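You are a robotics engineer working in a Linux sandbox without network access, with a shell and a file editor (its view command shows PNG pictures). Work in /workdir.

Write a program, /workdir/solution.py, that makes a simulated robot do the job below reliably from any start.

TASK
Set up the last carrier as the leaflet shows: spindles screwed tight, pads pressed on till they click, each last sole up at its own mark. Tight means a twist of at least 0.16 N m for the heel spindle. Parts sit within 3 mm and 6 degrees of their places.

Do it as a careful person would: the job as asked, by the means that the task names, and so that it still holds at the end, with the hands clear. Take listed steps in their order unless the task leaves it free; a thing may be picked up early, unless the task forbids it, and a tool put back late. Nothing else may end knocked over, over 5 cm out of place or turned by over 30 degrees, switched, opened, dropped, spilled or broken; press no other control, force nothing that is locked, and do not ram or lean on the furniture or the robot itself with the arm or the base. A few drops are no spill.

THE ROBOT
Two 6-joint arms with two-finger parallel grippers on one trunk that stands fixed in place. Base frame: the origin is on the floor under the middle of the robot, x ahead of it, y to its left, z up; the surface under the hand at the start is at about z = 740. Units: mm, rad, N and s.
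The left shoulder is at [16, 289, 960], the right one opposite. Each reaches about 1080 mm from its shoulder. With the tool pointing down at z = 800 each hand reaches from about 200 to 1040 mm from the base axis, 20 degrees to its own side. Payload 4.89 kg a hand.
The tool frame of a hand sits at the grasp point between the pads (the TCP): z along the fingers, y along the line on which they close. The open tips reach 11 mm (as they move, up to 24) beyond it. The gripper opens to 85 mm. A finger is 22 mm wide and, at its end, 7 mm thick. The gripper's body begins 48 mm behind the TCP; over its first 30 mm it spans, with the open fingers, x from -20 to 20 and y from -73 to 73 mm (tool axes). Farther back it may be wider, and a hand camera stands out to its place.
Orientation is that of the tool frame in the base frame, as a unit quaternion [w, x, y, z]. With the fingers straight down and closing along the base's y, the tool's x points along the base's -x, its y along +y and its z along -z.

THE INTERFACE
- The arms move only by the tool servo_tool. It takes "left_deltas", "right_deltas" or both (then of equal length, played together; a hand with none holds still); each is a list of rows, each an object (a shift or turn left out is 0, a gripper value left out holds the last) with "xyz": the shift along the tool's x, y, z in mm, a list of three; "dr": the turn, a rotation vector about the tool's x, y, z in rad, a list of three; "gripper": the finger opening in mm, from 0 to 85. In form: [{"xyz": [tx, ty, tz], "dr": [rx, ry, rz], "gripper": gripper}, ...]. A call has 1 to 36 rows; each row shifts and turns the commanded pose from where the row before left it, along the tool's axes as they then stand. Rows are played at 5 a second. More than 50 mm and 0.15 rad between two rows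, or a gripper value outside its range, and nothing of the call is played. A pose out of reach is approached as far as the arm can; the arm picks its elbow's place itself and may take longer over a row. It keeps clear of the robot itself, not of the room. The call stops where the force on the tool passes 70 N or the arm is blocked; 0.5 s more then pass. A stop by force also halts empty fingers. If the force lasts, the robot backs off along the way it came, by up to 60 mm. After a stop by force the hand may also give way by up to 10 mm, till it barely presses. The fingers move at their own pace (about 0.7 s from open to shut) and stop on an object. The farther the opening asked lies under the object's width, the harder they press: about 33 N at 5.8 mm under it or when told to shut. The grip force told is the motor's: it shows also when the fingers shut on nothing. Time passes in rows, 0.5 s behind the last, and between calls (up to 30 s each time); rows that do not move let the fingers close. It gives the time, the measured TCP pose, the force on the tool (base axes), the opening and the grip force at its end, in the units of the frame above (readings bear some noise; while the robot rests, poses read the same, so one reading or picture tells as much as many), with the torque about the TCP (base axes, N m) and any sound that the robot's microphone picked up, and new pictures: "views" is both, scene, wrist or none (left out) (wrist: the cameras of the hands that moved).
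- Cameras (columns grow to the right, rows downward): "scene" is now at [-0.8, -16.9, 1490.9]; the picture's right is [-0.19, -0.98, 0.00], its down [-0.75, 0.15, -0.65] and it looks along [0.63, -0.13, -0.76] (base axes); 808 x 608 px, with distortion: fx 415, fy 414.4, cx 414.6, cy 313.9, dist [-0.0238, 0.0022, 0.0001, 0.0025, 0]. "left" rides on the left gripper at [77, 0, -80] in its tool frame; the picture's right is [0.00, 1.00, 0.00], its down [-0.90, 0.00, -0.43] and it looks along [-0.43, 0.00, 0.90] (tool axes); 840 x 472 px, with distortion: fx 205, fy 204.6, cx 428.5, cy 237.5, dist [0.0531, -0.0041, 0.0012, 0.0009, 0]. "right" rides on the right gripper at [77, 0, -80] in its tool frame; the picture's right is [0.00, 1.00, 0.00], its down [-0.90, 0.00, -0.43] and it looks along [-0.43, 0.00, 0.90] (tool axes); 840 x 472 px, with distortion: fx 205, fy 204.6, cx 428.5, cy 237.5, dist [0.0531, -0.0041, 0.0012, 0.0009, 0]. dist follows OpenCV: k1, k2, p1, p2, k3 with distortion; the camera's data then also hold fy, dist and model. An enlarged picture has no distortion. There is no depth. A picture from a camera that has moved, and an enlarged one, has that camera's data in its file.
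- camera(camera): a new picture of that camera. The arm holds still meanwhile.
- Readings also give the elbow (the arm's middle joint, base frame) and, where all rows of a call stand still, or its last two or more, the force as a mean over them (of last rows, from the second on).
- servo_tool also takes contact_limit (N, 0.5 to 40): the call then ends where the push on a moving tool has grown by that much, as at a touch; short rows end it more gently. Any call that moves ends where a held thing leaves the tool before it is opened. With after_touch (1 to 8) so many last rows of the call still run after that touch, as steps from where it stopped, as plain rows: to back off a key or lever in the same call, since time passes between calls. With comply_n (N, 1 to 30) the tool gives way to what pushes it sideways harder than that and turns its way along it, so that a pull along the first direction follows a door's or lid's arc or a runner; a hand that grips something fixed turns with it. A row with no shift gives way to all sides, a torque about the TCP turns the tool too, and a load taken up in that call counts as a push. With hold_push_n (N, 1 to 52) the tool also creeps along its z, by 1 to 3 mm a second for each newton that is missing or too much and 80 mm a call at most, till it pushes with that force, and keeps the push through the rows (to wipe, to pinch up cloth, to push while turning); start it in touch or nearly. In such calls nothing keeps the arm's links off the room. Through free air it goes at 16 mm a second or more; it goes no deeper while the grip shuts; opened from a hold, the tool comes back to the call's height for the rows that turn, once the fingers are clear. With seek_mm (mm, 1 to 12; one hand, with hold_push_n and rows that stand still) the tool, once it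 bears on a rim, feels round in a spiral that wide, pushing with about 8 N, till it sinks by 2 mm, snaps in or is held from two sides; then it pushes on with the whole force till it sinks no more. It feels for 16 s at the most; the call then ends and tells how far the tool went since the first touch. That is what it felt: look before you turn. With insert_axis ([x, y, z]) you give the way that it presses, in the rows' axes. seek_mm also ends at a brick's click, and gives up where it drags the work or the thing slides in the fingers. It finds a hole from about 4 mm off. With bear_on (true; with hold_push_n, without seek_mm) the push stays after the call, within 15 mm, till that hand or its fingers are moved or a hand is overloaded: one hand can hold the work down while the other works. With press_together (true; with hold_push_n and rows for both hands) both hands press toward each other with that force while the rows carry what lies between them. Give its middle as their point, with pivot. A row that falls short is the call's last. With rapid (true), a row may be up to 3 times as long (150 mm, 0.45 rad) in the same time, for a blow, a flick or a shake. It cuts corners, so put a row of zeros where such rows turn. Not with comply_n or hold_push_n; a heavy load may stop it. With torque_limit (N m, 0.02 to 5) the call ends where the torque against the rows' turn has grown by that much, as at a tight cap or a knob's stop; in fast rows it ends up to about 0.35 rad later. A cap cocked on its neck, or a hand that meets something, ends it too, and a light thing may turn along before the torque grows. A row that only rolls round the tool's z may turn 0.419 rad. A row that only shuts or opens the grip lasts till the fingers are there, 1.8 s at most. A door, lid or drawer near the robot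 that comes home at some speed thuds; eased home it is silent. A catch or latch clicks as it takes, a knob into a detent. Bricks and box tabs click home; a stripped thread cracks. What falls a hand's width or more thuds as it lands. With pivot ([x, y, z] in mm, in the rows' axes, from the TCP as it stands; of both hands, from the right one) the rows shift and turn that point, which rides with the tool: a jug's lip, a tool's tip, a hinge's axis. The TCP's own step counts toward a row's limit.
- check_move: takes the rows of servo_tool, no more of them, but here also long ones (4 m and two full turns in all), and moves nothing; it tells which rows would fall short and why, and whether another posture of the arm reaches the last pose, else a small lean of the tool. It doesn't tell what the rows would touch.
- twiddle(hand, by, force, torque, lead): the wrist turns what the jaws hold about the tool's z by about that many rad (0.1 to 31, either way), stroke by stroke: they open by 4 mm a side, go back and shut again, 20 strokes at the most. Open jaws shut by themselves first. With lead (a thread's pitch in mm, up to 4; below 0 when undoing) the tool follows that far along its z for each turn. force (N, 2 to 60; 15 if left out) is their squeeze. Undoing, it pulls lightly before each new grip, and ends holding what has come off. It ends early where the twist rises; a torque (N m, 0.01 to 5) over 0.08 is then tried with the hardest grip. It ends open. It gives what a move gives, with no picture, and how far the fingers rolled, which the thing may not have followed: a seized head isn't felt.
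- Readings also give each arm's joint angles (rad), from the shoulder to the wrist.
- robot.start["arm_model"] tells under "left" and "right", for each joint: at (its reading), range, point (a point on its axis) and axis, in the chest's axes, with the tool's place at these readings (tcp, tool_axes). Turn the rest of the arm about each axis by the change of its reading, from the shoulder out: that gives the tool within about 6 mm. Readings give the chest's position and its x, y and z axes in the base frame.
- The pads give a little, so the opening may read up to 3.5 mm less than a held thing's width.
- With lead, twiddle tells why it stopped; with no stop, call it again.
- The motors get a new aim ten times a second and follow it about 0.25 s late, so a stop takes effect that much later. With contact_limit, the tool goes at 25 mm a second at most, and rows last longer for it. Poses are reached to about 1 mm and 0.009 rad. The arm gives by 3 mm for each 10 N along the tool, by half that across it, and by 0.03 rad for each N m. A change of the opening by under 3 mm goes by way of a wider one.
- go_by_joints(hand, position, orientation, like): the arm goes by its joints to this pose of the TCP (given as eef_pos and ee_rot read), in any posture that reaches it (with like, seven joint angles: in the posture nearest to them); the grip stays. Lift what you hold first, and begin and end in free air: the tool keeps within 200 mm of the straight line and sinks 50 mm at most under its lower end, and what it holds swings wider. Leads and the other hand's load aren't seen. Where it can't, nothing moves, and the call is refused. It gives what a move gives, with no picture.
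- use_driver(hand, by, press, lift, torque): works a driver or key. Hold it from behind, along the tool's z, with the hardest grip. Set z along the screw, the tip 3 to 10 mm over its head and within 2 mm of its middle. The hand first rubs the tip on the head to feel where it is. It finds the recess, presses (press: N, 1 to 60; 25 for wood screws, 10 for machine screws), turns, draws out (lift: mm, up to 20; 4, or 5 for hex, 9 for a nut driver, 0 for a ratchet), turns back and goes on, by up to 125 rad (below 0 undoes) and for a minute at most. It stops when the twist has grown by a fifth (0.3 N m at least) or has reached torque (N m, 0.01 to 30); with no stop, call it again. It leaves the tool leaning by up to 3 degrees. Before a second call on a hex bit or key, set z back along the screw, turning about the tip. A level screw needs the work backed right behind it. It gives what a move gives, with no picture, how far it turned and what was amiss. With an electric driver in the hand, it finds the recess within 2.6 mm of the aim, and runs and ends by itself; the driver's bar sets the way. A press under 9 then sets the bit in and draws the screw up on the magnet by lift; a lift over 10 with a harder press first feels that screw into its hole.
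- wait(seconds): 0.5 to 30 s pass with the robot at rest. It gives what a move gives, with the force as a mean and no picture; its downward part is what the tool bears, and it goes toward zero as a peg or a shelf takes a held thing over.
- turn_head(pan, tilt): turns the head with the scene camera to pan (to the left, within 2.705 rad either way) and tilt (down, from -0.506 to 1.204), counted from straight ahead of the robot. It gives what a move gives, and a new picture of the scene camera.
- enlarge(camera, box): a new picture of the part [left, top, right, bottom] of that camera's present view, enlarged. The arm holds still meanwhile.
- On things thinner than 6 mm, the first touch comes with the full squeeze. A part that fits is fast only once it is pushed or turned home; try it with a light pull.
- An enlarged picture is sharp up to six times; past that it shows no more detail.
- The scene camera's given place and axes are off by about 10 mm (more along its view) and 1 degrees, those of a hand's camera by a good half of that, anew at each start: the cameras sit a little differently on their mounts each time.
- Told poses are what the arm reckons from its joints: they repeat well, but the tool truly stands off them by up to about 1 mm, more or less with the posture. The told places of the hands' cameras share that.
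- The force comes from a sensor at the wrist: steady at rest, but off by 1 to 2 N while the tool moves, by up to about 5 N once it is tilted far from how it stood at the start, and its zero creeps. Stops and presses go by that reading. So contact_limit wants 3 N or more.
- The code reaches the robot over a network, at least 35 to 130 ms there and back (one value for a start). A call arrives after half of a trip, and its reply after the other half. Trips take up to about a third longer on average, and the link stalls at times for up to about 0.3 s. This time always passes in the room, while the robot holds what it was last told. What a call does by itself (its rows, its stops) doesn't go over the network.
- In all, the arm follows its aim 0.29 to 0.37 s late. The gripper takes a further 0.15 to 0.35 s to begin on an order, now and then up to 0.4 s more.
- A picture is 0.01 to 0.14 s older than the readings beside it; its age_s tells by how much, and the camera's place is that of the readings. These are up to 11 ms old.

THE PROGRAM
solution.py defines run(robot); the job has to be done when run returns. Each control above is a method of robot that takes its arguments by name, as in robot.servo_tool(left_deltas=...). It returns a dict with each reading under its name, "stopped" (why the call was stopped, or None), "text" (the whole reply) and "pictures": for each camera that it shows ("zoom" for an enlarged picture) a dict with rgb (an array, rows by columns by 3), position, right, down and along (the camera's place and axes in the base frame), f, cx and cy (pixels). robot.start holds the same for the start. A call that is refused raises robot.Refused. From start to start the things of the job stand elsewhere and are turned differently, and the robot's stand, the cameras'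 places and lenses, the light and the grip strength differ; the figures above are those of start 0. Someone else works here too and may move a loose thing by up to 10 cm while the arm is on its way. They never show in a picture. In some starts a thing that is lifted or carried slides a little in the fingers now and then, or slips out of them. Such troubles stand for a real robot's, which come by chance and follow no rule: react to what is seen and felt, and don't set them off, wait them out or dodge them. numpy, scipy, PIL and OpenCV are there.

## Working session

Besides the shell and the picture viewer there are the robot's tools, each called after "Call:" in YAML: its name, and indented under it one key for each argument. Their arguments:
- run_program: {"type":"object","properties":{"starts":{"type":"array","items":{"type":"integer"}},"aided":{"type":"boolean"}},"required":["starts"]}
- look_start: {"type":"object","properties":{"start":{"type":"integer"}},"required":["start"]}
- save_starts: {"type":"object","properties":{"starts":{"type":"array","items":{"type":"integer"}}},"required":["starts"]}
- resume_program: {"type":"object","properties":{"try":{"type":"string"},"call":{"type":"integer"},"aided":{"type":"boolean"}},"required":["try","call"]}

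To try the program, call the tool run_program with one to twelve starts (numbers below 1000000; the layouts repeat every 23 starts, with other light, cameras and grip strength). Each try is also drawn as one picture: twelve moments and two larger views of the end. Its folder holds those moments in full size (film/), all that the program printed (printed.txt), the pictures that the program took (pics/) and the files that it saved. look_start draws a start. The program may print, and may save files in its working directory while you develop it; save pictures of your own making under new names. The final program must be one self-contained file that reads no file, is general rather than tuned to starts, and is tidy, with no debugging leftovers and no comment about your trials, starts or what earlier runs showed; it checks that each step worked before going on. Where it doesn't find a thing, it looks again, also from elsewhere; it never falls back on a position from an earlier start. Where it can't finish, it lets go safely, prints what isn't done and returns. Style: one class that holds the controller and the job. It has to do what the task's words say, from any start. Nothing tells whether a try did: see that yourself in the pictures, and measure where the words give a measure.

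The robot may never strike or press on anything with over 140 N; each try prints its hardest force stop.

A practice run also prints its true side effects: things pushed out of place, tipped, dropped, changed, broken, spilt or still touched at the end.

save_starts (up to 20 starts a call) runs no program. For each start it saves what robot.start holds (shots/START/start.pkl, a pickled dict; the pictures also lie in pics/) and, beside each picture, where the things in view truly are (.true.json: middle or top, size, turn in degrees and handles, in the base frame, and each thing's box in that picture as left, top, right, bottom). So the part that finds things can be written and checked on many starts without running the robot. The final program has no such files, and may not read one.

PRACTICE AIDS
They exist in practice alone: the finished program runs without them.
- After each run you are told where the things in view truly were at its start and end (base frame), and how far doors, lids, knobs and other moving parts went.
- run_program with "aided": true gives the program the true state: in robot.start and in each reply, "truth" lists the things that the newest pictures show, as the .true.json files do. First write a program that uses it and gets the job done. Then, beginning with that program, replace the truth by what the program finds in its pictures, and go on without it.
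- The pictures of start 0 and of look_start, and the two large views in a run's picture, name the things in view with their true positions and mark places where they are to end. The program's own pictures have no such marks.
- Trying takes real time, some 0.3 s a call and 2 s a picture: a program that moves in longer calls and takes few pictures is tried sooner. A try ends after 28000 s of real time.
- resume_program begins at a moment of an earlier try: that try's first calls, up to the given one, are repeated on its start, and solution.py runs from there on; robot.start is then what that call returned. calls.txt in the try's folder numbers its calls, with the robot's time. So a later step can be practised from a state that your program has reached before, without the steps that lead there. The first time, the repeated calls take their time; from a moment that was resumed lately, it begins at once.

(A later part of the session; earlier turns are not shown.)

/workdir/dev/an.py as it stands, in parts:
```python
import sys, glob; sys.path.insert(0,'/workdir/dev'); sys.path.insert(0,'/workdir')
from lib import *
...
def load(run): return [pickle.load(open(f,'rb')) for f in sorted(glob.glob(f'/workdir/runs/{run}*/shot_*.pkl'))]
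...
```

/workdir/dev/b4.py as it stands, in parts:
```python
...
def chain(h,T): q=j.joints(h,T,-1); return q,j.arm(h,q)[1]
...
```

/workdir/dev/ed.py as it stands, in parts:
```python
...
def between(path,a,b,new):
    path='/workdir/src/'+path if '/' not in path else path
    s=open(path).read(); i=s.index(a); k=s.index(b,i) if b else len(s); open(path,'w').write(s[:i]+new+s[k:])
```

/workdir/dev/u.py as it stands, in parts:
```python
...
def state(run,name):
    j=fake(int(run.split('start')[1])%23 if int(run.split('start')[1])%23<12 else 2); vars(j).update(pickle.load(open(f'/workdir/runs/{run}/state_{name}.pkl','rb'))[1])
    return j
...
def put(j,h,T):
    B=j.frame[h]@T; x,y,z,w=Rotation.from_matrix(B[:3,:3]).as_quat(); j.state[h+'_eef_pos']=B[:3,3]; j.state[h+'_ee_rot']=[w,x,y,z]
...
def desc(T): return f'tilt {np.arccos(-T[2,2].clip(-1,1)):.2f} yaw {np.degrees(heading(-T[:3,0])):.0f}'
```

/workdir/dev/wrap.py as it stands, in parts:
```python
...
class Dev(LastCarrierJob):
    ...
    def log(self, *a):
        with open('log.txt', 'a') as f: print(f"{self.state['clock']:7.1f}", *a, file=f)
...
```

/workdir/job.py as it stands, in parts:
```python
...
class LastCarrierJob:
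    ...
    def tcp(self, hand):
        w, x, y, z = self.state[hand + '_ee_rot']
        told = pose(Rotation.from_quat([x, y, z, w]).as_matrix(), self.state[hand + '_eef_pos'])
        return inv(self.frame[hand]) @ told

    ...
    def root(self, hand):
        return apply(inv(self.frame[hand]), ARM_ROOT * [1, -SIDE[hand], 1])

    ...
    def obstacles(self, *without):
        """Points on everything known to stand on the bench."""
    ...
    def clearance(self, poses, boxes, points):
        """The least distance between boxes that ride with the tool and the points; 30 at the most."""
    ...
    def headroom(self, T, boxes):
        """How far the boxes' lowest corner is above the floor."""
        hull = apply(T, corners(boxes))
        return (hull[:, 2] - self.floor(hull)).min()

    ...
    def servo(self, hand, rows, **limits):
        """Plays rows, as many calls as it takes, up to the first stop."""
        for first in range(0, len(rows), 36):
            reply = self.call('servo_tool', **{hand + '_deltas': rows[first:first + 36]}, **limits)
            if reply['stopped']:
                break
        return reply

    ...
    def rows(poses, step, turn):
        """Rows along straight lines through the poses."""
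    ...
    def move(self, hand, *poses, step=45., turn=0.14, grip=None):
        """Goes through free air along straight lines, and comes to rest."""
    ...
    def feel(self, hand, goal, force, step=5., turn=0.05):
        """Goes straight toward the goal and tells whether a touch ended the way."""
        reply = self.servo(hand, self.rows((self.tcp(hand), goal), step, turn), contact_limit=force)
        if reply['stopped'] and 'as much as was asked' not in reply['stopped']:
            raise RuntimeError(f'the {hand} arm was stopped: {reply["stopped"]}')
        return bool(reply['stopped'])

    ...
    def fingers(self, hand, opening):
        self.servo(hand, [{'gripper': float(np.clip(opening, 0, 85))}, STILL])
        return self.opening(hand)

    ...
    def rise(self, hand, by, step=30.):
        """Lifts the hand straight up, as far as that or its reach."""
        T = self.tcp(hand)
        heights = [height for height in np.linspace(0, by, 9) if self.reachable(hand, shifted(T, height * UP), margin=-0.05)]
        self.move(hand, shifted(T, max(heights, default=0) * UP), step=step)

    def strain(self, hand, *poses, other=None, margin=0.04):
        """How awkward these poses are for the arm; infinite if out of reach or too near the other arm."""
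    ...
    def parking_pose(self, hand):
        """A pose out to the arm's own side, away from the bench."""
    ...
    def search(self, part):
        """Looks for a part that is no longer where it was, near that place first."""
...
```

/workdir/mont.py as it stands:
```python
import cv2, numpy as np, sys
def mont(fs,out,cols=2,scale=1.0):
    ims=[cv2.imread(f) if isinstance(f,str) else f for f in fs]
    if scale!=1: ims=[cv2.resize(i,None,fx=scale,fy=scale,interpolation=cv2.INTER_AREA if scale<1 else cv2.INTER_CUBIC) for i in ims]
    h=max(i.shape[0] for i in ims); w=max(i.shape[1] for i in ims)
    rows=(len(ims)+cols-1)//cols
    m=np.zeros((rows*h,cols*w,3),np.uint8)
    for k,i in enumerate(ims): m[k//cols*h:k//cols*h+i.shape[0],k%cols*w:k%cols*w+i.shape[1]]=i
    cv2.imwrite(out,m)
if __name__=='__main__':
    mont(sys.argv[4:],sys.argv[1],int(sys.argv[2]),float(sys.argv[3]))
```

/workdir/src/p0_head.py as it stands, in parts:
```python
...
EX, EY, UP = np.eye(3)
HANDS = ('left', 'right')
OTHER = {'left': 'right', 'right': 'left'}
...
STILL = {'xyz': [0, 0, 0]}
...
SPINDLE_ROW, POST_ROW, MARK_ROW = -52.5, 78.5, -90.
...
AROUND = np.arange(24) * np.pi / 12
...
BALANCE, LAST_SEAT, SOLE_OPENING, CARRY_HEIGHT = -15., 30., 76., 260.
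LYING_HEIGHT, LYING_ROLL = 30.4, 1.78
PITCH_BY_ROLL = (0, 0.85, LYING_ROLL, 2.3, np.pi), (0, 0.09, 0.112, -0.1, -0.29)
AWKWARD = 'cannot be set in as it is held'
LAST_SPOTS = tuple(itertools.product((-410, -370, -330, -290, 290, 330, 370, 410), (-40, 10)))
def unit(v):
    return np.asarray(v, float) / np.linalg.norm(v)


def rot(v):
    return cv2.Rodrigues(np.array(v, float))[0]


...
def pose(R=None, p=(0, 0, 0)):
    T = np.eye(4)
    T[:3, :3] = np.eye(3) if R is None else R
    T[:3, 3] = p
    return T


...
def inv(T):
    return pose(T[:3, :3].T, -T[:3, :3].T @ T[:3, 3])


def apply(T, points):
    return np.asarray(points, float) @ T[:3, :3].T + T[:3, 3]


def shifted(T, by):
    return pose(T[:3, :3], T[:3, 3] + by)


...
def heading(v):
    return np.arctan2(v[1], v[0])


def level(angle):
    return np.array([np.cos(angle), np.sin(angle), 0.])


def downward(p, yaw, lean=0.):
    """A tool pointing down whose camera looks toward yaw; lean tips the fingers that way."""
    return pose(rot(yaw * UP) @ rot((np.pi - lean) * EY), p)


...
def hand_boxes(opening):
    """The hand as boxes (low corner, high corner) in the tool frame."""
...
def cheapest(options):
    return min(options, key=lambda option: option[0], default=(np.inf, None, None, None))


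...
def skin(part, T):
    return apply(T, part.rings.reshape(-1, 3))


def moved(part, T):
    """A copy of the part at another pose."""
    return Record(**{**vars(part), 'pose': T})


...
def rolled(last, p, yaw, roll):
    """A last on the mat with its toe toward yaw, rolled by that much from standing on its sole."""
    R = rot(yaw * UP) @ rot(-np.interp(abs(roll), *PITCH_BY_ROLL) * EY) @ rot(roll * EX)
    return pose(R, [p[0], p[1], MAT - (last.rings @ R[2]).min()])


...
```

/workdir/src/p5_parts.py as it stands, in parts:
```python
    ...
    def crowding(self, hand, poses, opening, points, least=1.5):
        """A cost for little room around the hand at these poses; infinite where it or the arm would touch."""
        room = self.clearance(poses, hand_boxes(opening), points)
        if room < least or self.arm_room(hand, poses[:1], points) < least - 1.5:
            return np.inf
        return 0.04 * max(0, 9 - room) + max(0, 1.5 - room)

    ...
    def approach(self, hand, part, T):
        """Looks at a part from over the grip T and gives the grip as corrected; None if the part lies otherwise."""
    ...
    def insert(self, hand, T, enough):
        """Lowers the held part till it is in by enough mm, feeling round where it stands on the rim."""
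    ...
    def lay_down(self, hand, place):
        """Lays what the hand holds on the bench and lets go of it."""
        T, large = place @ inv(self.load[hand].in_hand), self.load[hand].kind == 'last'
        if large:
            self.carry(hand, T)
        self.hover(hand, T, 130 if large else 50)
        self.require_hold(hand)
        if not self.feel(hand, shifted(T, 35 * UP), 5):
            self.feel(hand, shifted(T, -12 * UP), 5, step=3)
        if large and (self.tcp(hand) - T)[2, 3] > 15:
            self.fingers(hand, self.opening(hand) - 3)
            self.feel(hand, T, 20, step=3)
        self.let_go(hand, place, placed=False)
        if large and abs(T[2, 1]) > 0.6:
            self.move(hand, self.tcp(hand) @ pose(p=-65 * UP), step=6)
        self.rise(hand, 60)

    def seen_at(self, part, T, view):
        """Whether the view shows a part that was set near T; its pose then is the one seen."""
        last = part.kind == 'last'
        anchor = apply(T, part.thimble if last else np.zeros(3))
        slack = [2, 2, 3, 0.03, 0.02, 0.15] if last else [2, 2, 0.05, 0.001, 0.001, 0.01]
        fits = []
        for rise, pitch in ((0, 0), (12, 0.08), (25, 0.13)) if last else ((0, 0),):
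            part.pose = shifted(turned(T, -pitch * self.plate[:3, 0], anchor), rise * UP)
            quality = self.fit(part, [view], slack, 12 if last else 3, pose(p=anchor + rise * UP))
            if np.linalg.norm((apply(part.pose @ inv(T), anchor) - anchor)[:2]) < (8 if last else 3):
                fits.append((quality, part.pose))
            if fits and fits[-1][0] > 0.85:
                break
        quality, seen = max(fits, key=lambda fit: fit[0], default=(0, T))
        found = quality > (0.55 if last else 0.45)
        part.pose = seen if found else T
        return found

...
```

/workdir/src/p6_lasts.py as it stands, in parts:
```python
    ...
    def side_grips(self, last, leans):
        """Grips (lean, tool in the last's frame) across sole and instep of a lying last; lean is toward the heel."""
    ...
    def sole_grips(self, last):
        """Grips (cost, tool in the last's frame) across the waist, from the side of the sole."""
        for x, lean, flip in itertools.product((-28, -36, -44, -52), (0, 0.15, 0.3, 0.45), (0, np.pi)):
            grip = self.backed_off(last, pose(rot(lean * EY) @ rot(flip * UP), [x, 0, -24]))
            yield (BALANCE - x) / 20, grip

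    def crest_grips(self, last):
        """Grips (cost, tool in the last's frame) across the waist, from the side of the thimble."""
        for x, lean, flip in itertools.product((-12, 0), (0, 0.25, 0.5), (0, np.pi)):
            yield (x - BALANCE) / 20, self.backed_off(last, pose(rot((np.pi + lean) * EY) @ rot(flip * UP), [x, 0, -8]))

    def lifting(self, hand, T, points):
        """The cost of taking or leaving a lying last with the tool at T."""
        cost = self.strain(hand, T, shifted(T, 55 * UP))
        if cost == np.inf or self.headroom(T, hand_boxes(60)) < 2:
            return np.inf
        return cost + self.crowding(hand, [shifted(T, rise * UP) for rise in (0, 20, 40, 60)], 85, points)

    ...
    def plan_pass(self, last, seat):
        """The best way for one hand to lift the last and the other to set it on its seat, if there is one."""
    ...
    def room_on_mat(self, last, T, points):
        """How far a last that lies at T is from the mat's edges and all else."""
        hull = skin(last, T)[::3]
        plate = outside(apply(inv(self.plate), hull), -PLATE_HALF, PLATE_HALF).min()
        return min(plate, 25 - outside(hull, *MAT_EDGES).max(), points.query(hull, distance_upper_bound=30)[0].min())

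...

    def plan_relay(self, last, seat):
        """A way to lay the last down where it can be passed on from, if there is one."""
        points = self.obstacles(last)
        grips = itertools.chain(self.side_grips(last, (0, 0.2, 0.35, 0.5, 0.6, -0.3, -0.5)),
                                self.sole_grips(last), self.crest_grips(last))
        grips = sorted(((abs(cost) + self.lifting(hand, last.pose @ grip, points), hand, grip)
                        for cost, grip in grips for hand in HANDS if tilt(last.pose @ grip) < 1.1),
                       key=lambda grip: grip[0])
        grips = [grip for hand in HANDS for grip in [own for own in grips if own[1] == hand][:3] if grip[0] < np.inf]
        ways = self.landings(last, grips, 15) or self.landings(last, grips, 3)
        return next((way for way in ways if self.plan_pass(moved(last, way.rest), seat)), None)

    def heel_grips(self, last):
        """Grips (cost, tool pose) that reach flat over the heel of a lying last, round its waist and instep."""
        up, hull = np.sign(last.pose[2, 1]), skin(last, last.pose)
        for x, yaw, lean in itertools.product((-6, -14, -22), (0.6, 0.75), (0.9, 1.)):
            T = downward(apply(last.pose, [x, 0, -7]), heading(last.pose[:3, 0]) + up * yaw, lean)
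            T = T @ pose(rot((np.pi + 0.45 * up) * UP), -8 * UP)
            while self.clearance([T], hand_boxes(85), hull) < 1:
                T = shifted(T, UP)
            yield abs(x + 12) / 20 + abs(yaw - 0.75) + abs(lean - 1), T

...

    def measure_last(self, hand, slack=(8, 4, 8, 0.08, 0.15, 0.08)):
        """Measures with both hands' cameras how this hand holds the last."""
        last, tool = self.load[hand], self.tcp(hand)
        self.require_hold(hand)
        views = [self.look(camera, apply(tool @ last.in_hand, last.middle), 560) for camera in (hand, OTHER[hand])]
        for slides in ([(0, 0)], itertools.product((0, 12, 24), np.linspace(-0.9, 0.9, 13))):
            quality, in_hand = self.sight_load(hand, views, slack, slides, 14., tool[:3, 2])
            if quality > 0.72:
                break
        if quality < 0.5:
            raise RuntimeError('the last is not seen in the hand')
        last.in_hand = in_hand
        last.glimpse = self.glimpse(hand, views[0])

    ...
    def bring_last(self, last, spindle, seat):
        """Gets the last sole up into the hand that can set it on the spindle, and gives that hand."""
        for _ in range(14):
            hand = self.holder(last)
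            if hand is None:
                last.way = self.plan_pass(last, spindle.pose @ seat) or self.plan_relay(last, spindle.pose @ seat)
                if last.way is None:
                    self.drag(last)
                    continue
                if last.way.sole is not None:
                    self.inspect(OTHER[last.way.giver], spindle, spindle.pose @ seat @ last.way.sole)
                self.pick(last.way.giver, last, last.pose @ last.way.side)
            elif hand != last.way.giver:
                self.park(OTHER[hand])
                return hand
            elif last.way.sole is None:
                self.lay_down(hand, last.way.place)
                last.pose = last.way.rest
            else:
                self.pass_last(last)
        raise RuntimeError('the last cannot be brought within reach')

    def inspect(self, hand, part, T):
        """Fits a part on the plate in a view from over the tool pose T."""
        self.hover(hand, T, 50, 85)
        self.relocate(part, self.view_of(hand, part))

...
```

```bash
cd /workdir && ./lg 027_start26 700 770 | cut -c1-220
```

```text
700 look left confirm/view_of
 fit seen_at last 0.98 [155.02 18.56 78.49] moved [0.27 -0.24 -0.51] [-0.01 0 0.01]
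SAVED 15 at call 700
702 travel/move l 30 [-295.5 17.5 119.9] F [-0.4 1.3 -0.1] w 85.1 0.1
703 look left approach/view_of
 fit settle_last last 0.89 [-280.76 3.57 19.55] moved [-0.58 -1.48 -0.05] [0 0 0]
704 approach/move l 6 [-296.5 16.7 79.1] F [-0.4 1.5 0] w 85.1 0.0
705 pick/feel l 10 {7} [-296.7 16.4 30.7] F [-0.3 1 0.1] w 85.1 0.1
706 pick/move l 3 [-296.6 16.4 30.6] F [-0.4 1.5 0] w 85.1 0.0
707 take/fingers l 2 [-296.8 16.5 34.4] F [-1.9 0.8 3.3] w 60.7 27.3
708 rise/move l 9 [-295.4 16.4 80.5] F [-0.3 1 -5.1] w 56.3 28.7
710 travel/move l 7 [-296.1 16.9 260.3] F [-0.6 1.2 -5.5] w 54.8 29.2
712 travel/move l 36 [181.6 53.7 291.9] F [-1.6 0.2 -4.6] w 54.8 28.9
713 travel/move l 14 [309.7 10.7 258.9] F [-1.1 -0.2 -4.9] w 54.8 28.7
715 travel/move l 5 [309.5 10.2 159.5] F [-1.2 0.1 -5] w 54.8 29.3
716 lay_down/feel l 19 {5} [309.4 10.3 126.4] F [-1.8 0.5 -1.5] w 54.8 29.2 TOUCH9 
717 lay_down/fingers l 2 [309.2 10.4 126.4] F [-1 -0.1 -3.2] w 54.8 9.4
718 lay_down/feel l 33 {20} [309.7 11.0 121.1] F [-0.4 0.3 -4.2] w 56.3 15.1 TOUCH7 
719 let_go/fingers l 2 [310.4 10.2 123.0] F [-1.3 -0.1 -0.9] w 85.1 0.1
720 rise/move l 4 [309.6 9.8 182.4] F [-1.4 0 0.3] w 85.1 0.1
722 travel/move l 24 [-154.9 -10.4 152.8] F [-0.7 0.7 -0.3] w 85.1 0.1
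723 look left inspect/view_of
 fit relocate spindle 0.70 [-156.73 -52.78 0] moved [-0.9 -0.04 0] [0 0 0]
725 travel/move l 23 [-249.9 -759.5 355.5] F [-0.3 -0.8 -0.5] w 85.1 0.1
727 travel/move r 16 [305.2 15.4 119.8] F [-0.1 -1.1 -0.3] w 85.1 0.1
728 look right approach/view_of
 fit settle_last last 0.04 [354.46 -11.98 19.59] moved [24.23 -21.88 -0.01] [0 0 0.07]
 fit settle_last last 0.05 [355.37 -19.23 19.27] moved [1.05 -7.4 -0.31] [-0.07 -0.07 -0.13]
 fit settle_last last 0.16 [363.67 -21.48 18.83] moved [8.32 -2.22 -0.42] [-0.05 -0.06 0.13]
 fit settle_last last 0.17 [367.25 -20.12 18.94] moved [3.57 1.4 0.12] [0.01 0 0.04]
SEARCH last [330 10 18.53]
730 travel/move r 10 [242.2 51.4 248.6] F [0.6 -1.4 -0.6] w 85.1 0.1
731 look right <genexpr>/view_from_above
FOUND [247.74 85.71 28.83] [0.88 0.43 -0.2]
TROUBLE Traceback (most recent call last):
732 free_hands/fingers r 2 [242.3 51.4 248.6] F [0.7 -0.9 -1] w 85.1 0.1
734 travel/move r 9 [0.7 -51.8 335.8] F [0.7 -1.6 -0.4] w 85.1 0.2
735 look right follow_plate/view_from_above
 fit follow_plate plate 0.72 [0.04 -0.55 0] moved [0.04 -0.55 0] [0 0 0]
737 travel/move r 24 [779.6 172.6 359.1] F [0.7 -1.6 -1] w 85.1 0.1
739 travel/move l 24 [-416.4 -15.6 122.1] F [-0.5 1.8 0.4] w 85.1 0.1
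740 look left approach/view_of
 fit settle_last last 0.81 [-409.7 2.61 19.56] moved [-0.03 -0.9 -0.04] [0 0 -0.01]
741 approach/move l 5 [-414.7 -15.7 89.1] F [-0.5 1.7 0.2] w 85.1 0.0
742 drag/feel l 18 {5} [-415.3 -15.9 39.9] F [-0.6 1.1 0.3] w 85.1 0.2 TOUCH18 
743 drag/move l 3 [-414.9 -15.9 43.1] F [-0.5 1.8 -0.2] w 85.1 0.0
744 drag/fingers l 2 [-413.9 -14.8 51.6] F [1 3.7 7.7] w 68.0 14.6
745 bring_last/drag l 21 [-378.5 -25.8 54.9] F [3.9 2.3 1.9] w 63.1 2.5 stopped in row 9 (left hand): the held thing left the tool; the commanded pose is now the measured one
746 drag/fingers l 2 [-380.1 -26 55.5] F [-0.3 1.8 -0.1] w 85.1 0.0
747 rise/move l 4 [-380.7 -26.4 103.3] F [-0.6 1.6 -0.4] w 85.1 0.0
SEARCH last [-293.79 -28.45 19.56]
749 travel/move l 9 [-204.9 -129.9 229.4] F [0.6 -0.3 -0.6] w 85.1 0.1
750 look left <genexpr>/view_from_above
FOUND [-377.92 -8.23 19.66] [0.98 0.03 -0.2]
752 travel/move l 9 [-381 -27.1 120.8] F [-0.8 0.9 0.9] w 85.1 0.0
753 look left approach/view_of
 fit settle_last last 0.82 [-378.04 -9.15 19.59] moved [-0.1 -0.92 -0.02] [0 0 0]
754 approach/move l 5 [-380.6 -28.1 92.6] F [-0.7 0.9 0.2] w 85.1 0.1
755 drag/feel l 18 {5} [-380.7 -27.9 40.6] F [-1.4 1.4 4] w 85.1 0.7
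756 drag/move l 3 [-379.9 -28.7 41.3] F [-1.4 1.5 0.7] w 85.1 0.0
757 drag/fingers l 2 [-379.0 -27.2 51.4] F [0.5 1.5 10.9] w 69.3 16.5
758 bring_last/drag l 16 [-298.2 -51.0 53.8] F [-11.9 5.8 16.6] w 65.1 9.3
759 drag/fingers l 2 [-298.3 -50.9 55.2] F [-0.9 0.6 0.2] w 85.1 0.0
760 rise/move l 4 [-294.6 -50.8 92.0] F [-0.7 0.7 -0.1] w 85.1 0.0
TROUBLE Traceback (most recent call last):
761 free_hands/fingers l 2 [-294.6 -50.8 92.0] F [-0.5 0.8 0.2] w 85.1 0.1
762 take_stock/free_hands l 16 {15} [-294.7 -51.2 171.7] F [-0.7 1 -0.1] w 85.1 0.1
764 travel/move l 11 [-1.0 -72.1 331.4] F [0.5 -0.7 -0.3] w 85.1 0.0
765 look left follow_plate/view_from_above
 fit follow_plate plate 0.59 [-0.7 -0.9 0] moved [-0.7 -0.9 0] [0 0 0]
767 travel/move l 13 [-380.6 -28.3 120.1] F [-0.8 0.5 0.8] w 85.1 0.0
768 look left approach/view_of
 fit settle_last last 0.00 [-385.42 -6.95 19.61] moved [-7.37 2.14 0] [0 0 -0.09]
SEARCH last [-378.04 -9.15 19.59]
770 travel/move l 8 [-288.3 -143.5 211.8] F [0.8 0.2 -0.9] w 85.1 0.0
```

```bash
cd /workdir && cat dev/wrap.py | head -70; ls runs | tr '\n' ' '; grep -n "take/fingers" runs/027_start26/log.txt | tail -3
```

```text
import pickle, time, traceback
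np.set_printoptions(precision=2, suppress=True, linewidth=170)
class Dev(LastCarrierJob):
    count = 0
    def log(self, *a):
        with open('log.txt', 'a') as f: print(f"{self.state['clock']:7.1f}", *a, file=f)
    def call(self, control, **kw):
        r = super().call(control, **kw); Dev.count += 1
        if r.get('truth'): self.truth = r['truth']
        if control == 'servo_tool':
            h = 'left' if 'left_deltas' in kw else 'right'; T = self.tcp(h)
            extra = [l[:200] for l in r['text'].split('\n') if not l.startswith(('left_', 'right_', 'chest', 'head', 'clock', 'truth')) and 'joints allow' not in l]
            import sys; who = [f.name for f in traceback.extract_stack()[:-1] if f.name not in ('servo', 'call')][-3:]
            self.log(Dev.count, '/'.join(who), h[0], len(kw[h + '_deltas']), {k: v for k, v in kw.items() if 'deltas' not in k} or '', T[:3, 3], 'F', (np.array(r.get(h + '_mean force', r[h + '_contact_force'])) @ self.frame[h][:3, :3]).round(1), 'M', (np.array(r[h + '_moment']) @ self.frame[h][:3, :3]), 'w', r[h + '_opening'], r[h + '_gripper_force'], *extra)
        return r
    def feasible(self, hand, poses):
        ok = super().feasible(hand, poses); Dev.count += 1
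        if not ok: self.log(Dev.count, 'INFEASIBLE', hand, len(poses), poses[-1][:3, 3])
        return ok
    def borne_out(self, part, view):
        m = apply(part.pose, part.middle); ok = super().borne_out(part, view); self.log(Dev.count, 'BORNE', part.kind, ok, m, apply(part.pose, part.middle), part.pose[:3, 2], f'{LastCarrierJob.fit(self, moved(part, part.pose), [self.last_view], RIGID, 2):.2f}'); return ok
    def look(self, camera, point=None, span=None):
        v = super().look(camera, point, span); who = '/'.join([f.name for f in traceback.extract_stack()[:-1]][-2:])
        d = {k: x for k, x in vars(v).items() if k != 'rgb'}; d['raw'] = cv2.imencode('.jpg', v.raw, [1, 97])[1]; d.update(who=who, point=point, gains=self.gains[camera], truth=getattr(self, 'truth', None), frame=self.frame[camera])
        pickle.dump(d, open(f'view_{Dev.count:04d}.pkl', 'wb')); self.log(Dev.count, 'look', camera, who); v.n = Dev.count; self.last_view = v
        return v
    def fit(self, part, views, slack, reach=6., axes=None):
        T0 = part.pose; q = super().fit(part, views, slack, reach, axes); who = [f.name for f in traceback.extract_stack()[:-1]]
        if 'discover' not in who and who[-1] != 'sight_load':
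            self.log('  fit', who[-1], part.kind, f'{q:.2f}', part.pose[:3, 3], 'moved', apply(part.pose, part.middle) - apply(T0, part.middle), rotvec(part.pose @ inv(T0)))
            self.fits.append((getattr(views[0], 'n', 0), who[-1], part.kind, part.colour, getattr(part, 'foot', None), part.pose, q)); pickle.dump(self.fits, open('fits.pkl', 'wb'))
        return q
    fits = []
    def sight_load(self, hand, views, *a, **k):
        q, T = super().sight_load(hand, views, *a, **k); part = self.load[hand]; start = part.in_hand
        self.log('  sight', traceback.extract_stack()[-2].name, part.kind, f'{q:.2f}', 'in tool', T[:3, 3], 'moved', apply(T, part.middle) - apply(start, part.middle), rotvec(T @ inv(start)))
        self.fits.append((getattr(views[0], 'n', 0), 'sight', part.kind, part.colour, getattr(part, 'foot', None), self.tcp(hand) @ T, q)); pickle.dump(self.fits, open('fits.pkl', 'wb'))
        return q, T
    def save(self, name):
        d = {k: v for k, v in vars(self).items() if k not in ('robot', 'state')}
        pickle.dump((Dev.count, d), open(f'state_{name}.pkl', 'wb')); self.log('SAVED', name, 'at call', Dev.count); print(name, Dev.count, round(self.state['clock']), end='; ')
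    def restore(self, path):
        Dev.count, d = pickle.load(open(path, 'rb')); vars(self).update(d)
        for p in self.parts:
            n = new_part(p.kind, p.pose, p.colour, getattr(p, 'foot', None)); vars(p).update({k: v for k, v in vars(n).items() if k not in ('placed', 'lost')})
002_start1 003_start1 004_start2 005_start2 006_start2 007_start2 008_start2 009_start2 009_start3 009_start6 009_start8 010_start2 010_start3 010_start6 010_start8 011_start0 011_start3 011_start7 011_start9 012_start0 012_start33 012_start7 012_start9 013_start0 013_start3 013_start7 014_start0 014_start2 014_start3 014_start7 015_start3 016_start3 017_start2 018_start2 019_start0 019_start1 019_start10 019_start2 019_start3 019_start5 019_start7 019_start9 020_start2 021_start1 021_start10 021_start11 021_start2 021_start3 021_start4 021_start5 021_start6 021_start8 021_start9 022_start11 022_start2 022_start5 022_start6 023_start2 023_start6 023_start7 024_start23 024_start25 024_start26 024_start27 024_start28 024_start29 024_start30 024_start32 024_start33 024_start34 025_start2 025_start4 025_start6 025_start7 025_start9 026_start2 026_start4 026_start6 026_start7 026_start9 027_start24 027_start26 027_start28 027_start33 027_start49 732: 1439.1 707 pick/take/fingers l 2  [-296.77   16.52   34.44] F [-1.9  0.8  3.3] M [-0.3  -0.06 -0.28] w 60.7 27.3
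836: 1596.5 778 pick/take/fingers l 2  [-323.11  -19.9    26.74] F [-1.4 -0.7  2.1] M [0.12 0.05 0.02] w 60.7 27.6
855: 1643.2 801 pick/take/fingers r 2  [398.74  32.23  30.95] F [ 0.1 -0.3  3.6] M [ 0.24 -0.23 -0.05] w 58.7 28.4
```

```bash
cd /workdir && cat > dev/s1.py <<'E'
import re,glob,sys
for run in sorted(glob.glob('/workdir/runs/02[1-9]_*')+glob.glob('/workdir/runs/03*')):
    try: L=[l for l in open(run+'/log.txt') if re.match(r'\s*[\d.]+ \d+ ',l)]
    except: continue
    out=[]
    for i,l in enumerate(L):
        m=re.search(r'take/fingers (\w) .*?\[(.*?)\] F.* w ([\d.]+) ([\d.]+)',l)
        if m and float(m.group(3))>47:
            ws=[];kind='pass'
            for k in L[i+1:i+16]:
                if 'lay_down' in k: kind='RELAY';break
                if 'pass_last' in k and 'feel' in k: break
                mm=re.search(r'/(\w+) '+m.group(1)+r' .* w ([\d.]+) ',k)
                if mm: ws.append(float(mm.group(2)))
            if kind=='RELAY' or (ws and abs(ws[-1]-float(m.group(3)))>1.2):
                out.append(f"{kind} {l.split()[1]} {m.group(1)} [{' '.join(m.group(2).split())}] F{m.group(4)} {m.group(3)}>{ws[0] if ws else ''}>{ws[-1] if ws else ''}")
    if out: print(run.split('/')[-1], ' | '.join(out))
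E
python3 dev/s1.py
```

```text
021_start1 RELAY 677 l [-297.86 23.04 25.71] F25.2 59.1>58.9>58.9 | RELAY 753 l [-315.54 -9.2 25.81] F24.9 60.0>60.0>60.0
021_start10 RELAY 613 l [-299.13 20.2 29.52] F39.2 61.3>60.8>60.8
021_start11 RELAY 631 l [-297.53 23.19 25.87] F38.0 57.2>57.2>57.2 | RELAY 692 l [-428.27 19.53 27.57] F36.5 60.8>60.4>60.4
021_start2 pass 525 r [426.27 24.47 30.38] F32.4 59.8>58.0>57.6 | RELAY 701 l [-428.62 23.37 25.99] F32.2 60.1>60.1>59.8
021_start4 RELAY 1166 l [-298.56 21.8 25.75] F42.7 58.8>58.8>58.8 | RELAY 1227 l [-427.19 15.45 35.65] F42.1 60.0>59.3>56.4
021_start5 RELAY 593 l [-298.16 21.77 26.59] F36.8 60.1>60.1>60.1 | RELAY 914 l [-408.24 6.89 35.79] F37.0 60.1>58.8>58.8
021_start6 pass 598 r [426.87 23.85 30.79] F23.6 59.6>58.8>58.4 | RELAY 711 l [-297.95 22.62 25.51] F23.1 59.2>59.2>59.2 | RELAY 772 l [-427.91 21.7 29.81] F21.9 62.4>56.8>59.2
021_start8 RELAY 667 l [-427.83 22.26 25.85] F20.9 59.7>59.7>55.6
021_start9 RELAY 634 l [-296.76 23.64 25.12] F36.3 57.3>57.3>57.3 | RELAY 695 l [-427.07 19.6 25.92] F35.1 60.8>60.8>60.8
024_start23 pass 605 r [425.78 24.6 30.16] F31.2 59.8>58.1>58.1 | RELAY 700 l [-297.91 22.07 25.77] F31.0 58.8>58.8>58.8 | RELAY 767 l [-427.96 21.19 29.77] F30.2 61.9>61.9>59.5
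024_start25 RELAY 725 l [-427.76 21.06 25.29] F39.2 59.8>59.8>59.8
024_start26 RELAY 675 l [-298.39 21.47 29.03] F27.7 61.6>61.2>61.2
024_start27 RELAY 671 l [-298.63 22.21 25.85] F42.4 59.2>59.2>57.1 | pass 700 r [300.8 23.46 31.19] F42.6 59.7>58.3>58.3 | RELAY 745 l [-428.04 16.45 35.35] F41.0 60.9>59.7>56.3
024_start29 RELAY 617 l [-297.25 22.32 26.18] F36.5 58.8>58.8>58.8 | RELAY 678 l [-428.28 20.79 29.58] F35.3 62.4>62.4>61.9
024_start30 pass 583 r [425.68 25.14 30.67] F21.4 59.7>58.4>58.4 | RELAY 632 l [-297.33 23.09 26.15] F22.5 57.8>57.8>57.8 | pass 651 r [303.58 13.99 30.87] F21.9 60.1>58.7>58.7 | RELAY 693 l [-427.12 21.16 25.05] F21.5 58.4>58.4>58.4
024_start32 RELAY 672 l [-297.23 24.11 26.03] F41.5 57.2>56.8>56.8 | RELAY 745 l [-427.83 20.25 26.43] F40.8 61.2>61.2>61.2
024_start33 RELAY 644 l [-298.39 22.92 30.48] F37.8 61.2>61.2>60.7
024_start34 RELAY 642 l [-297.37 22.08 25.6] F39.3 57.5>57.5>57.5 | RELAY 712 l [-428.61 20.63 26.] F37.4 61.5>61.2>61.2
025_start4 pass 111 r [429.32 42.79 31.26] F42.5 59.3>58.3>85.2
025_start6 pass 64 r [425.77 25.54 30.53] F23.8 58.8>58.8>84.8
025_start7 pass 62 l [296. 24.52 30.51] F37.9 59.5>58.8>44.4
026_start2 RELAY 70 r [296.67 23.89 27.73] F33.0 57.6>57.6>57.6 | pass 135 l [336.01 -23.82 30.06] F32.2 60.1>58.0>58.0 | pass 217 r [412.94 -7.73 30.53] F32.5 59.0>58.0>85.0 | pass 283 l [335.09 -20.07 30.76] F32.5 59.8>58.0>58.0 | RELAY 320 r [209.95 5.19 70.33] F32.7 64.8>64.8>64.8
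026_start4 RELAY 67 r [297.27 25.02 27.64] F42.5 58.1>58.1>58.1 | pass 85 r [426.6 27.11 30.84] F42.9 59.3>58.3>57.1 | pass 130 r [375.83 -1.94 31.04] F42.7 59.5>58.3>58.1 | RELAY 174 l [185.81 8.56 69.67] F43.3 65.3>65.3>65.3 | pass 198 r [413.32 -5.8 31.44] F42.5 59.5>58.1>58.1 | pass 243 r [375.26 -1.8 31.34] F42.6 59.5>58.3>58.3
026_start6 RELAY 67 r [297.09 23.64 27.35] F23.5 58.4>58.4>58.4 | pass 235 l [341.19 -20.53 29.91] F24.3 58.0>58.0>60.4
026_start7 RELAY 62 l [427.48 23.96 26.58] F37.6 58.0>58.0>58.0 | pass 232 l [412.28 -3.84 30.58] F37.2 60.0>58.8>58.8
026_start9 RELAY 67 r [297.82 22.38 27.5] F35.7 58.9>58.9>58.9 | pass 132 l [337.15 -23.1 31.17] F35.7 59.2>57.9>57.9 | pass 264 l [337.22 -23.74 30.77] F35.3 59.2>57.9>85.1 | pass 286 l [336.9 44.15 30.47] F35.6 59.5>57.9>57.9
027_start24 RELAY 758 l [-297.68 21.49 26.27] F27.4 60.5>60.5>60.5 | RELAY 855 l [-313.46 -11.24 26.07] F27.3 59.5>59.5>59.5
027_start26 RELAY 707 l [-296.77 16.52 34.44] F27.3 60.7>56.3>54.8 | RELAY 778 l [-323.11 -19.9 26.74] F27.6 60.7>60.5>60.5
027_start28 pass 547 r [425.95 23.94 31.08] F23.6 59.9>58.3>58.3 | RELAY 653 l [-298.11 21.43 27.56] F23.4 59.7>59.7>59.1 | pass 676 r [305.25 16.84 29.98] F23.4 59.7>58.1>58.1 | RELAY 775 l [-317.36 -21.8 26.56] F22.7 61.3>61.3>61.3
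027_start33 RELAY 687 l [-297.22 17.63 35.19] F37.9 60.7>57.5>57.3 | RELAY 787 l [-323.2 -10.27 30.29] F36.6 62.3>62.3>62.1
027_start49 pass 663 r [295.53 23.76 30.9] F39.9 58.8>58.8>57.0 | RELAY 712 l [-296.15 16.89 35.39] F39.3 59.8>57.0>56.7 | RELAY 834 l [-375.86 -18.85 35.59] F38.4 60.9>57.0>57.0
```

```bash
cd /workdir && cat dev/u.py dev/ed.py; cat dev/h4.py | head -40; cat dev/dry.py
```

```text
import sys, glob, pickle; sys.path[:0]=['/workdir']
from job import *
from mont import mont
np.set_printoptions(precision=2, suppress=True, linewidth=170)
def bgr(a): return np.ascontiguousarray(np.clip(a,0,255).astype(np.uint8)[...,::-1])
def fake(n=2):
    class R: start=pickle.load(open(f'/workdir/shots/{n}/start.pkl','rb')); Refused=NotImplementedError
    return LastCarrierJob(R)
def views(run,who='',lo=0,hi=9999):
    out=[]
    for f in sorted(glob.glob(f'/workdir/runs/{run}/view_*.pkl')):
        if not lo<=int(f[-8:-4])<=hi: continue
        v=Record(**pickle.load(open(f,'rb')))
        if who not in v.who: continue
        v.raw=cv2.imdecode(v.raw,1); v.rgb=cv2.GaussianBlur(v.raw.astype(np.float32),(0,0),0.7)*v.gains; v.n=int(f[-8:-4]); v.run=run; out.append(screens(v))
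    return out
def state(run,name):
    j=fake(int(run.split('start')[1])%23 if int(run.split('start')[1])%23<12 else 2); vars(j).update(pickle.load(open(f'/workdir/runs/{run}/state_{name}.pkl','rb'))[1])
    return j
def dots(im,uv,c=(0,0,255),r=1):
    for u in np.reshape(uv,(-1,2)):
        if np.abs(u).max()<5000: cv2.circle(im,(int(round(u[0]*8)),int(round(u[1]*8))),r*8,c,1,cv2.LINE_AA,3)
    return im
def truthT(v,name):
    return [(t,apply(inv(v.frame),t['centre'])) for t in v.truth if name in t['name']]
def screens(v):
    v.screens=[(inv(v.pose)@inv(v.frame)@T,hand_boxes(o)) for T,o in v.hands.values()]; return v
def draw(im,j,part,v,c=(0,255,0),s=1):
    e=j.contour(part,part.pose,v); ok=j.in_sight(v,e.at)
    for p in project(v,e.at[ok])*s+(s-1)/2: cv2.circle(im,(int(round(p[0])),int(round(p[1]))),0,c,-1)
    return im
def crop(j,part,v,size=240,half=None):
    uv=project(v,apply(part.pose,part.rings.reshape(-1,3))); c=(uv.min(0)+uv.max(0))/2; h=half or np.ptp(uv,axis=0).max()*0.65+5; s=size/2/h
    M=np.array([[s,0,size/2-s*c[0]],[0,s,size/2-s*c[1]]]); im=cv2.warpAffine(bgr(v.rgb*(150/max(np.percentile(v.rgb,80),40))),M,(size,size),flags=cv2.INTER_CUBIC)
    e=j.contour(part,part.pose,v); ok=j.in_sight(v,e.at)
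    for p in project(v,e.at[ok])@M[:,:2].T+M[:,2]: cv2.circle(im,(int(round(p[0])),int(round(p[1]))),0,(0,255,0),-1)
    return im
def label(im,t): cv2.putText(im,t,(3,12),0,0.42,(255,255,255),1); return im
STANDS={0:(760,-146,-134),1:(797,-33,-135),2:(690,-68,-135),3:(832,-68,-135),5:(797,-104,-135),7:(486,490,-90),9:(726,-104,-135)}
def put(j,h,T):
    B=j.frame[h]@T; x,y,z,w=Rotation.from_matrix(B[:3,:3]).as_quat(); j.state[h+'_eef_pos']=B[:3,3]; j.state[h+'_ee_rot']=[w,x,y,z]
def bench(n,pads=((-206,-204),(-121,-204),(199,-157),(130,-177))):
    j=fake(); x,y,a=STANDS[n] if n in STANDS else n; j.frame={k:pose(rot(np.radians(a)*UP),[x,y,761]) for k in j.frame}; j.plate=np.eye(4); j.parts=[]
    for h in HANDS: put(j,h,j.parking_pose(h))
    for x in (260,320,380,440): j.parts+=[new_part('spindle',pose(p=[-x,-182,8])),new_part('post',pose(p=[x,-182,8]))]
    j.parts+=[new_part('pad',pose(p=[*p,-12])) for p in pads]+[new_part('tag',pose(p=[0,-182.5,2]))]
    for c,f,x in (('blue','L',-410),('yellow','L',-280),('blue','R',280),('yellow','R',410)): j.parts.append(new_part('last',np.eye(4),c,f)); j.parts[-1].pose=shifted(rolled(j.parts[-1],(x,4.5),np.radians(98 if f=="R" else 82),(-1 if f=="R" else 1)*LYING_ROLL),0.5*UP)
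    for p,x in zip(j.parts[-4:],(52,-156,156,-52)): p.column=x
    j.fixtures=[block(110,18,-12,8)+[s*350,-182,0] for s in (1,-1)]+[block(28,12,-12,2)+[0,-182,0]]
    return j
def desc(T): return f'tilt {np.arccos(-T[2,2].clip(-1,1)):.2f} yaw {np.degrees(heading(-T[:3,0])):.0f}'
def sub(path,*pairs):
    path='/workdir/src/'+path if '/' not in path else path
    s=open(path).read()
    for a,b in pairs:
        assert s.count(a)==1,(path,a,s.count(a)); s=s.replace(a,b)
    open(path,'w').write(s)
def between(path,a,b,new):
    path='/workdir/src/'+path if '/' not in path else path
    s=open(path).read(); i=s.index(a); k=s.index(b,i) if b else len(s); open(path,'w').write(s[:i]+new+s[k:])
from u import *
import time
for run,lo,hi in (('025_start2',95,115),('025_start6',68,90),('025_start4',115,135)):
    j=state(run,'0'); last=[p for p in j.parts if p.kind=='last' and p.column==-52][0]; last.source=last.pose
    vs=views(run,'<genexpr>',lo,hi)
    for v in vs:
        last.lost=True; t=time.time()
        tr=[(apply(inv(v.frame),t['centre']),t['tilt']) for t in v.truth if 'right-foot yellow' in t['name']]
        seen=sorted(j.sightings(last,v,True),key=lambda s:-s[0])
        print(run,v.n,tr,f'{time.time()-t:.0f}s',len(seen),[(round(q,2),p.pose[:3,3].round(),round(np.degrees(np.arccos(p.pose[2,2])))) for q,p,_ in seen[:3]])
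    if vs and seen:
        last.pose=seen[0][1].pose; last.lost=False
        for h in HANDS: put(j,h,j.parking_pose(h))
        R = np.array([EY, EX, -UP]).T; seat = pose(p=[last.column,SPINDLE_ROW,0])@pose(R, LAST_SEAT * UP - R @ last.thimble); t=time.time()
        w=j.plan_pass(last,seat) or j.plan_relay(last,seat); print(f'{time.time()-t:.0f}s', w and (w.giver,w.side[:3,3],desc(last.pose@w.side),w.sole is None,w.place[:3,3],desc(w.place@w.side)))
        points=j.obstacles(last)
        for name,gs in (('side',j.side_grips(last,(0,0.2,0.35,-0.3))),('sole',j.sole_grips(last)),('crest',j.crest_grips(last))):
            out=[(c+j.lifting(h,last.pose@g,points),h,g) for c,g in gs for h in HANDS if tilt(last.pose@g)<1.1]
            ok=sorted([o for o in out if o[0]<np.inf],key=lambda o:o[0]); print(' ',name,len(out),len(ok),[(round(c,2),h,g[:3,3].round()) for c,h,g in ok[:3]])
            if out and not ok: print([ (round(j.strain(h,last.pose@g),1),round(j.clearance([last.pose@g],hand_boxes(85),points))) for c,h,g in out if h=='right'])
            if ok:
                for least in (15,3):
                    ws=j.landings(last,ok[:3],least); print('  landings',least,len(ws),[(w.place[:2,3].round(),round(np.degrees(heading(w.place[:3,0]))),j.plan_pass(moved(last,w.rest),seat) is not None) for w in ws[:6]])
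from u import *
import time, traceback
def dry(j, verbose=False):
    """kinematic stand-in for the robot"""
    j.path=0
    def servo(hand,rows,**lim):
        T=j.tcp(hand)
        for r in rows:
            T=T@pose(rot(r.get('dr',[0,0,0])),r.get('xyz',[0,0,0])); j.path+=0.2
            if 'gripper' in r:
                g=r['gripper']; tip=apply(T,12*UP)
                for p in j.parts:
                    at=apply(p.pose,p.pinch[0]*UP) if p.kind!='last' else None
                    if any(j.load[h] is p for h in HANDS) and (j.load[hand] is p or p.kind=='last' and np.linalg.norm(j.tcp(OTHER[hand])[:3,3]-tip)<120) or not p.lost and not j.holder(p) and (np.linalg.norm(at-tip)<20 if at is not None else np.linalg.norm(skin(p,p.pose)-tip,axis=1).min()<25 and g>30): g=max(g,p.width)
                j.state[hand+'_opening']=g
        put(j,hand,T); return {'stopped':None,hand+'_moment':[0,0,0]}
    j.servo=servo; j.feasible=lambda *a:True; j.force=lambda h:np.zeros(3)
    j.look=lambda cam,point=None,span=None: Record(pose=j.camera_pose(cam),camera=cam)
    j.fit=lambda *a,**k:0.95; j.has_colour=lambda *a:True; j.shows_hole=lambda *a:False; j.review=lambda v:None
    def engage(hand,T): put(j,hand,shifted(T,9*UP))
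    j.engage=engage; j.tighten=lambda *a:True; j.clicked=lambda:True
    def search(p): p.lost=False; p.placed=False; j.view_from_above(p.pose[:3,3]*[1,1,0],330,600)
    j.search=search
    feel=j.feel
    def fl(hand,goal,*a,**k):
        who=sys._getframe(1).f_code.co_name
        if who=='drop_in': put(j,hand,shifted(goal,12*UP)); return True
        return feel(hand,goal,*a,**k)
    j.feel=fl
    def press(hand,T,force): put(j,hand,shifted(j.tcp(hand),(T-j.tcp(hand))[2,3]*UP))
    j.press=press
    pick=j.pick
    def pk(hand,part,T):
        print(f'{hand[0]}{tilt(T):.1f}',end=''); return pick(hand,part,T)
    j.pick=pk
    lg=j.let_go
    def let_go(hand,T,placed=True):
        print(f'>{hand[0]}{tilt(j.tcp(hand)):.1f}',end=' '); return lg(hand,T,placed)
    j.let_go=let_go
    return j
def go(j,steps=None):
    for name,bring,finish in steps or j.steps():
        try: j.attempt(bring,finish)
        except Exception as e: print('\nFAIL',name,repr(e)); traceback.print_exc(limit=-3); break
        if j.troubles: print('\n TROUBLES',name,j.troubles)
if __name__=='__main__':
  for n in sys.argv[1:]:
    t=time.time(); j=dry(bench(eval(n))); print('stand',n,end=': '); go(j); j.withdraw(); print(f'| rows {j.path:.0f}s cpu {time.time()-t:.0f}s',flush=True)
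```

```bash
cd /workdir && cp -r src /tmp/src_027 && python3 - <<'E'
import sys; sys.path.insert(0,'/workdir/dev'); from ed import *
sub('p6_lasts.py',
('''    def plan_relay(self, last, seat):
        """A way to lay the last down where it can be passed on from, if there is one."""
        points = self.obstacles(last)
        grips = itertools.chain(self.side_grips(last, (0, 0.2, 0.35, 0.5, 0.6, -0.3, -0.5)),
                                self.sole_grips(last), self.crest_grips(last))
''','''    def plan_relay(self, last, seat, leans):
        """A way to lay the last down where it can be passed on from, if there is one."""
        points = self.obstacles(last)
        grips = itertools.chain(self.side_grips(last, leans), self.sole_grips(last), self.crest_grips(last))
'''),
('''                last.way = self.plan_pass(last, spindle.pose @ seat) or self.plan_relay(last, spindle.pose @ seat)
                if last.way is None:
                    self.drag(last)
                    continue
                if last.way.sole is not None:
                    self.inspect(OTHER[last.way.giver], spindle, spindle.pose @ seat @ last.way.sole)
''','''                goal = spindle.pose @ seat
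                last.way = self.plan_pass(last, goal) or self.plan_relay(last, goal, FIRM_LEANS)
                if last.way is None and self.drag(last):
                    continue
                last.way = last.way or self.plan_relay(last, goal, FAR_LEANS)
                if last.way is None:
                    last.rebuffs += 1
                    break
                if last.way.sole is not None:
                    self.inspect(OTHER[last.way.giver], spindle, goal @ last.way.sole)
'''))
between('p6_lasts.py','    def heel_grips(','    def measure_last(','''    def drag_grips(self, last):
        """Grips (cost, tool pose, opening) on a lying last that need not bear it; the last ones reach flat over it."""
        for lean, side in self.side_grips(last, FIRM_LEANS + FAR_LEANS):
            yield abs(lean), last.pose @ side, last.width - 2
        up, hull = np.sign(last.pose[2, 1]), skin(last, last.pose)
        for x, yaw, lean in itertools.product((-6, -14, -22), (0.6, 0.75), (0.9, 1.)):
            T = downward(apply(last.pose, [x, 0, -7]), heading(last.pose[:3, 0]) + up * yaw, lean)
            T = T @ pose(rot((np.pi + 0.45 * up) * UP), -8 * UP)
            while self.clearance([T], hand_boxes(85), hull) < 1:
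                T = shifted(T, UP)
            yield 1.5 + abs(x + 12) / 20 + abs(yaw - 0.75) + abs(lean - 1), T, last.width + 7

    def plan_drag(self, last):
        """The best way to draw a lying last toward the arm that is nearest to it, if there is one."""
        hand = min(HANDS, key=lambda hand: np.linalg.norm(self.root(hand) - last.pose[:3, 3]))
        toward, points = unit((self.root(hand) - last.pose[:3, 3]) * [1, 1, 0]), self.obstacles(last)
        tree, options = KDTree(points), []

        def room(pull):
            return self.room_on_mat(last, shifted(last.pose, pull), tree)

        pulls = [length * level(angle) for angle in AROUND for length in (30, 60, 90, 120)]
        pulls = [pull for pull in pulls if pull @ toward > 15
                 and room(pull) > 10 and min(room(pull / 4), room(pull / 2)) > min(10, room(0) - 1)]
        for (cost, T, opening), pull in itertools.product(self.drag_grips(last), pulls):
            cost += self.strain(hand, T, shifted(T, 55 * UP), shifted(T, pull)) - pull @ toward / 50
            if cost < cheapest(options)[0] and self.headroom(T, hand_boxes(60)) > 0:
                way = [shifted(T, share * pull + rise * UP) for share in (0, 0.5, 1) for rise in (-3, 30)]
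                options.append((cost + self.crowding(hand, way, 85, points),
                                Record(hand=hand, grip=T, opening=opening, pull=pull)))
        cost, way = cheapest(options)[:2]
        return way if cost < np.inf else None

    def drag(self, last):
        """Draws a last that is too far off to be lifted over the mat; tells whether there was a way to."""
        way = self.plan_drag(last) if abs(last.pose[2, 1]) > 0.8 else None
        T = way and self.approach(way.hand, last, way.grip)
        if T is not None:
            self.feel(way.hand, shifted(T, -4 * UP), 5, step=3)
            self.move(way.hand, shifted(self.tcp(way.hand), 3 * UP))
            self.fingers(way.hand, way.opening)
            self.servo(way.hand, self.rows((T, shifted(T, way.pull)), 6, 1) + [STILL])
            self.fingers(way.hand, 85)
            last.pose = shifted(last.pose, (self.tcp(way.hand) - T)[:3, 3] * [1, 1, 0])
            self.feel(way.hand, shifted(self.tcp(way.hand), 60 * UP), 15)
            self.search(last)
        return way is not None

''')
sub('p5_parts.py',
('''            self.fingers(hand, self.opening(hand) - 3)
            self.feel(hand, T, 20, step=3)
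''','''            self.swing_back(hand, T)
'''),
('''    def seen_at(self''','''    def swing_back(self, hand, T):
        """Lowers a last that has swung down in the fingers to the tool pose T, rolling it over its low end."""
        last, points = self.load[hand], self.obstacles()
        lever = inv(last.in_hand)[0, 3] - BALANCE
        ahead = level(heading(lever * (T @ last.in_hand)[:3, 0]))

        def arc():
            height = max(0, (self.tcp(hand) - T)[2, 3])
            radius = max(75 + abs(lever), height + 5)
            return [(radius * (np.cos(angle) - 1) - 27 * angle) * ahead + radius * np.sin(angle) * UP
                    for angle in np.linspace(np.arcsin(height / radius), 0, 10)]

        starts = [shifted(T, arc()[0] * [share, share, 1]) for share in (1, 0.7, 0.4)]
        for start in [start for start in starts if self.lifting(hand, start, points) < np.inf][:1]:
            self.rise(hand, 8)
            self.move(hand, shifted(start, 8 * UP), step=8)
            self.feel(hand, shifted(start, -30 * UP), 6, step=3)
        for _ in range(8):
            way = [shifted(self.tcp(hand), spot - arc()[0]) for spot in arc()]
            if not self.servo(hand, self.rows(way, 5, 1), contact_limit=12)['stopped'] or len(way) and arc()[0][2] < 12:
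                break
            self.move(hand, shifted(self.tcp(hand), 5 * ahead))

    def seen_at(self'''))
sub('p0_head.py',("AWKWARD =","FIRM_LEANS, FAR_LEANS = (0, 0.2, 0.35, -0.3), (0.5, 0.6, 0.7, -0.5)\nAWKWARD ="))
sub('p5_parts.py',("['stopped'] or len(way) and arc()","['stopped'] or arc()"))
E
./build.sh && cd dev && cat > h5.py <<'E'
from u import *
import time
j=state('027_start26','15')
for p in j.parts:
    if p.kind=='last': print(p.colour,p.foot,p.placed,p.pose[:3,3],np.degrees(heading(p.pose[:3,0])).round())
for h in HANDS: put(j,h,j.parking_pose(h))
last=[p for p in j.parts if p.kind=='last' and p.column==-156][0]
R = np.array([EY, EX, -UP]).T; seat = pose(p=[last.column,SPINDLE_ROW,0])@pose(R, LAST_SEAT * UP - R @ last.thimble)
def show(last):
    t=time.time()
    w=j.plan_pass(last,seat) or j.plan_relay(last,seat,FIRM_LEANS); print('firm',w and (w.giver,desc(last.pose@w.side),w.place[:3,3],np.degrees(heading(w.place[:3,0]))))
    d=j.plan_drag(last); print('drag',d and (d.hand,desc(d.grip),d.opening,d.pull))
    w=j.plan_relay(last,seat,FAR_LEANS); print('far',w and (w.giver,desc(last.pose@w.side),w.place[:3,3],np.degrees(heading(w.place[:3,0]))), f'{time.time()-t:.0f}s')
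    return d
d=show(last); show(moved(last,shifted(last.pose,d.pull))) if 0 else None
p0=last.pose; last.pose=shifted(p0,d.pull); show(last)
z=unit([0.88,0.43,-0.2]); T=rolled(last,(247.7,85.7),0,LYING_ROLL); 
for s in (1,-1):
    T=rolled(last,(247.7,85.7),heading(z)+s*np.pi/2,s*LYING_ROLL); T[2,3]=28.8; print(T[:3,2],T[:3,0]); last.pose=T; show(last)
E
python3 h5.py
```

```text
2150 solution.py
blue L False [-409.63    3.49   19.81] 82.0
blue R True [155.02  18.56  78.49] 90.0
yellow R True [-53.13  15.97  79.11] 90.0
yellow L False [-280.15    5.01   18.84] 82.0
firm None
drag ('left', 'tilt 0.78 yaw -84', 54.0, array([ 15.  , -25.98,   0.  ]))
far ('left', 'tilt 0.78 yaw -84', array([330.  ,  10.  ,  18.53]), np.float64(119.99999999999999)) 4s
firm ('left', 'tilt 0.54 yaw 96', array([330.  ,  10.  ,  18.53]), np.float64(119.99999999999999))
drag ('left', 'tilt 0.54 yaw 96', 54.0, array([-15.  , -25.98,   0.  ]))
far ('left', 'tilt 0.68 yaw -84', array([330.  ,  10.  ,  18.53]), np.float64(119.99999999999999)) 4s
[ 0.87  0.45 -0.21] [-0.44  0.89  0.11]
firm None
drag ('right', 'tilt 1.00 yaw -71', 63.0, array([ 84.85, -84.85,   0.  ]))
far None 4s
[ 0.89  0.41 -0.21] [ 0.44 -0.89  0.11]
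firm None
drag None
far None 4s
```

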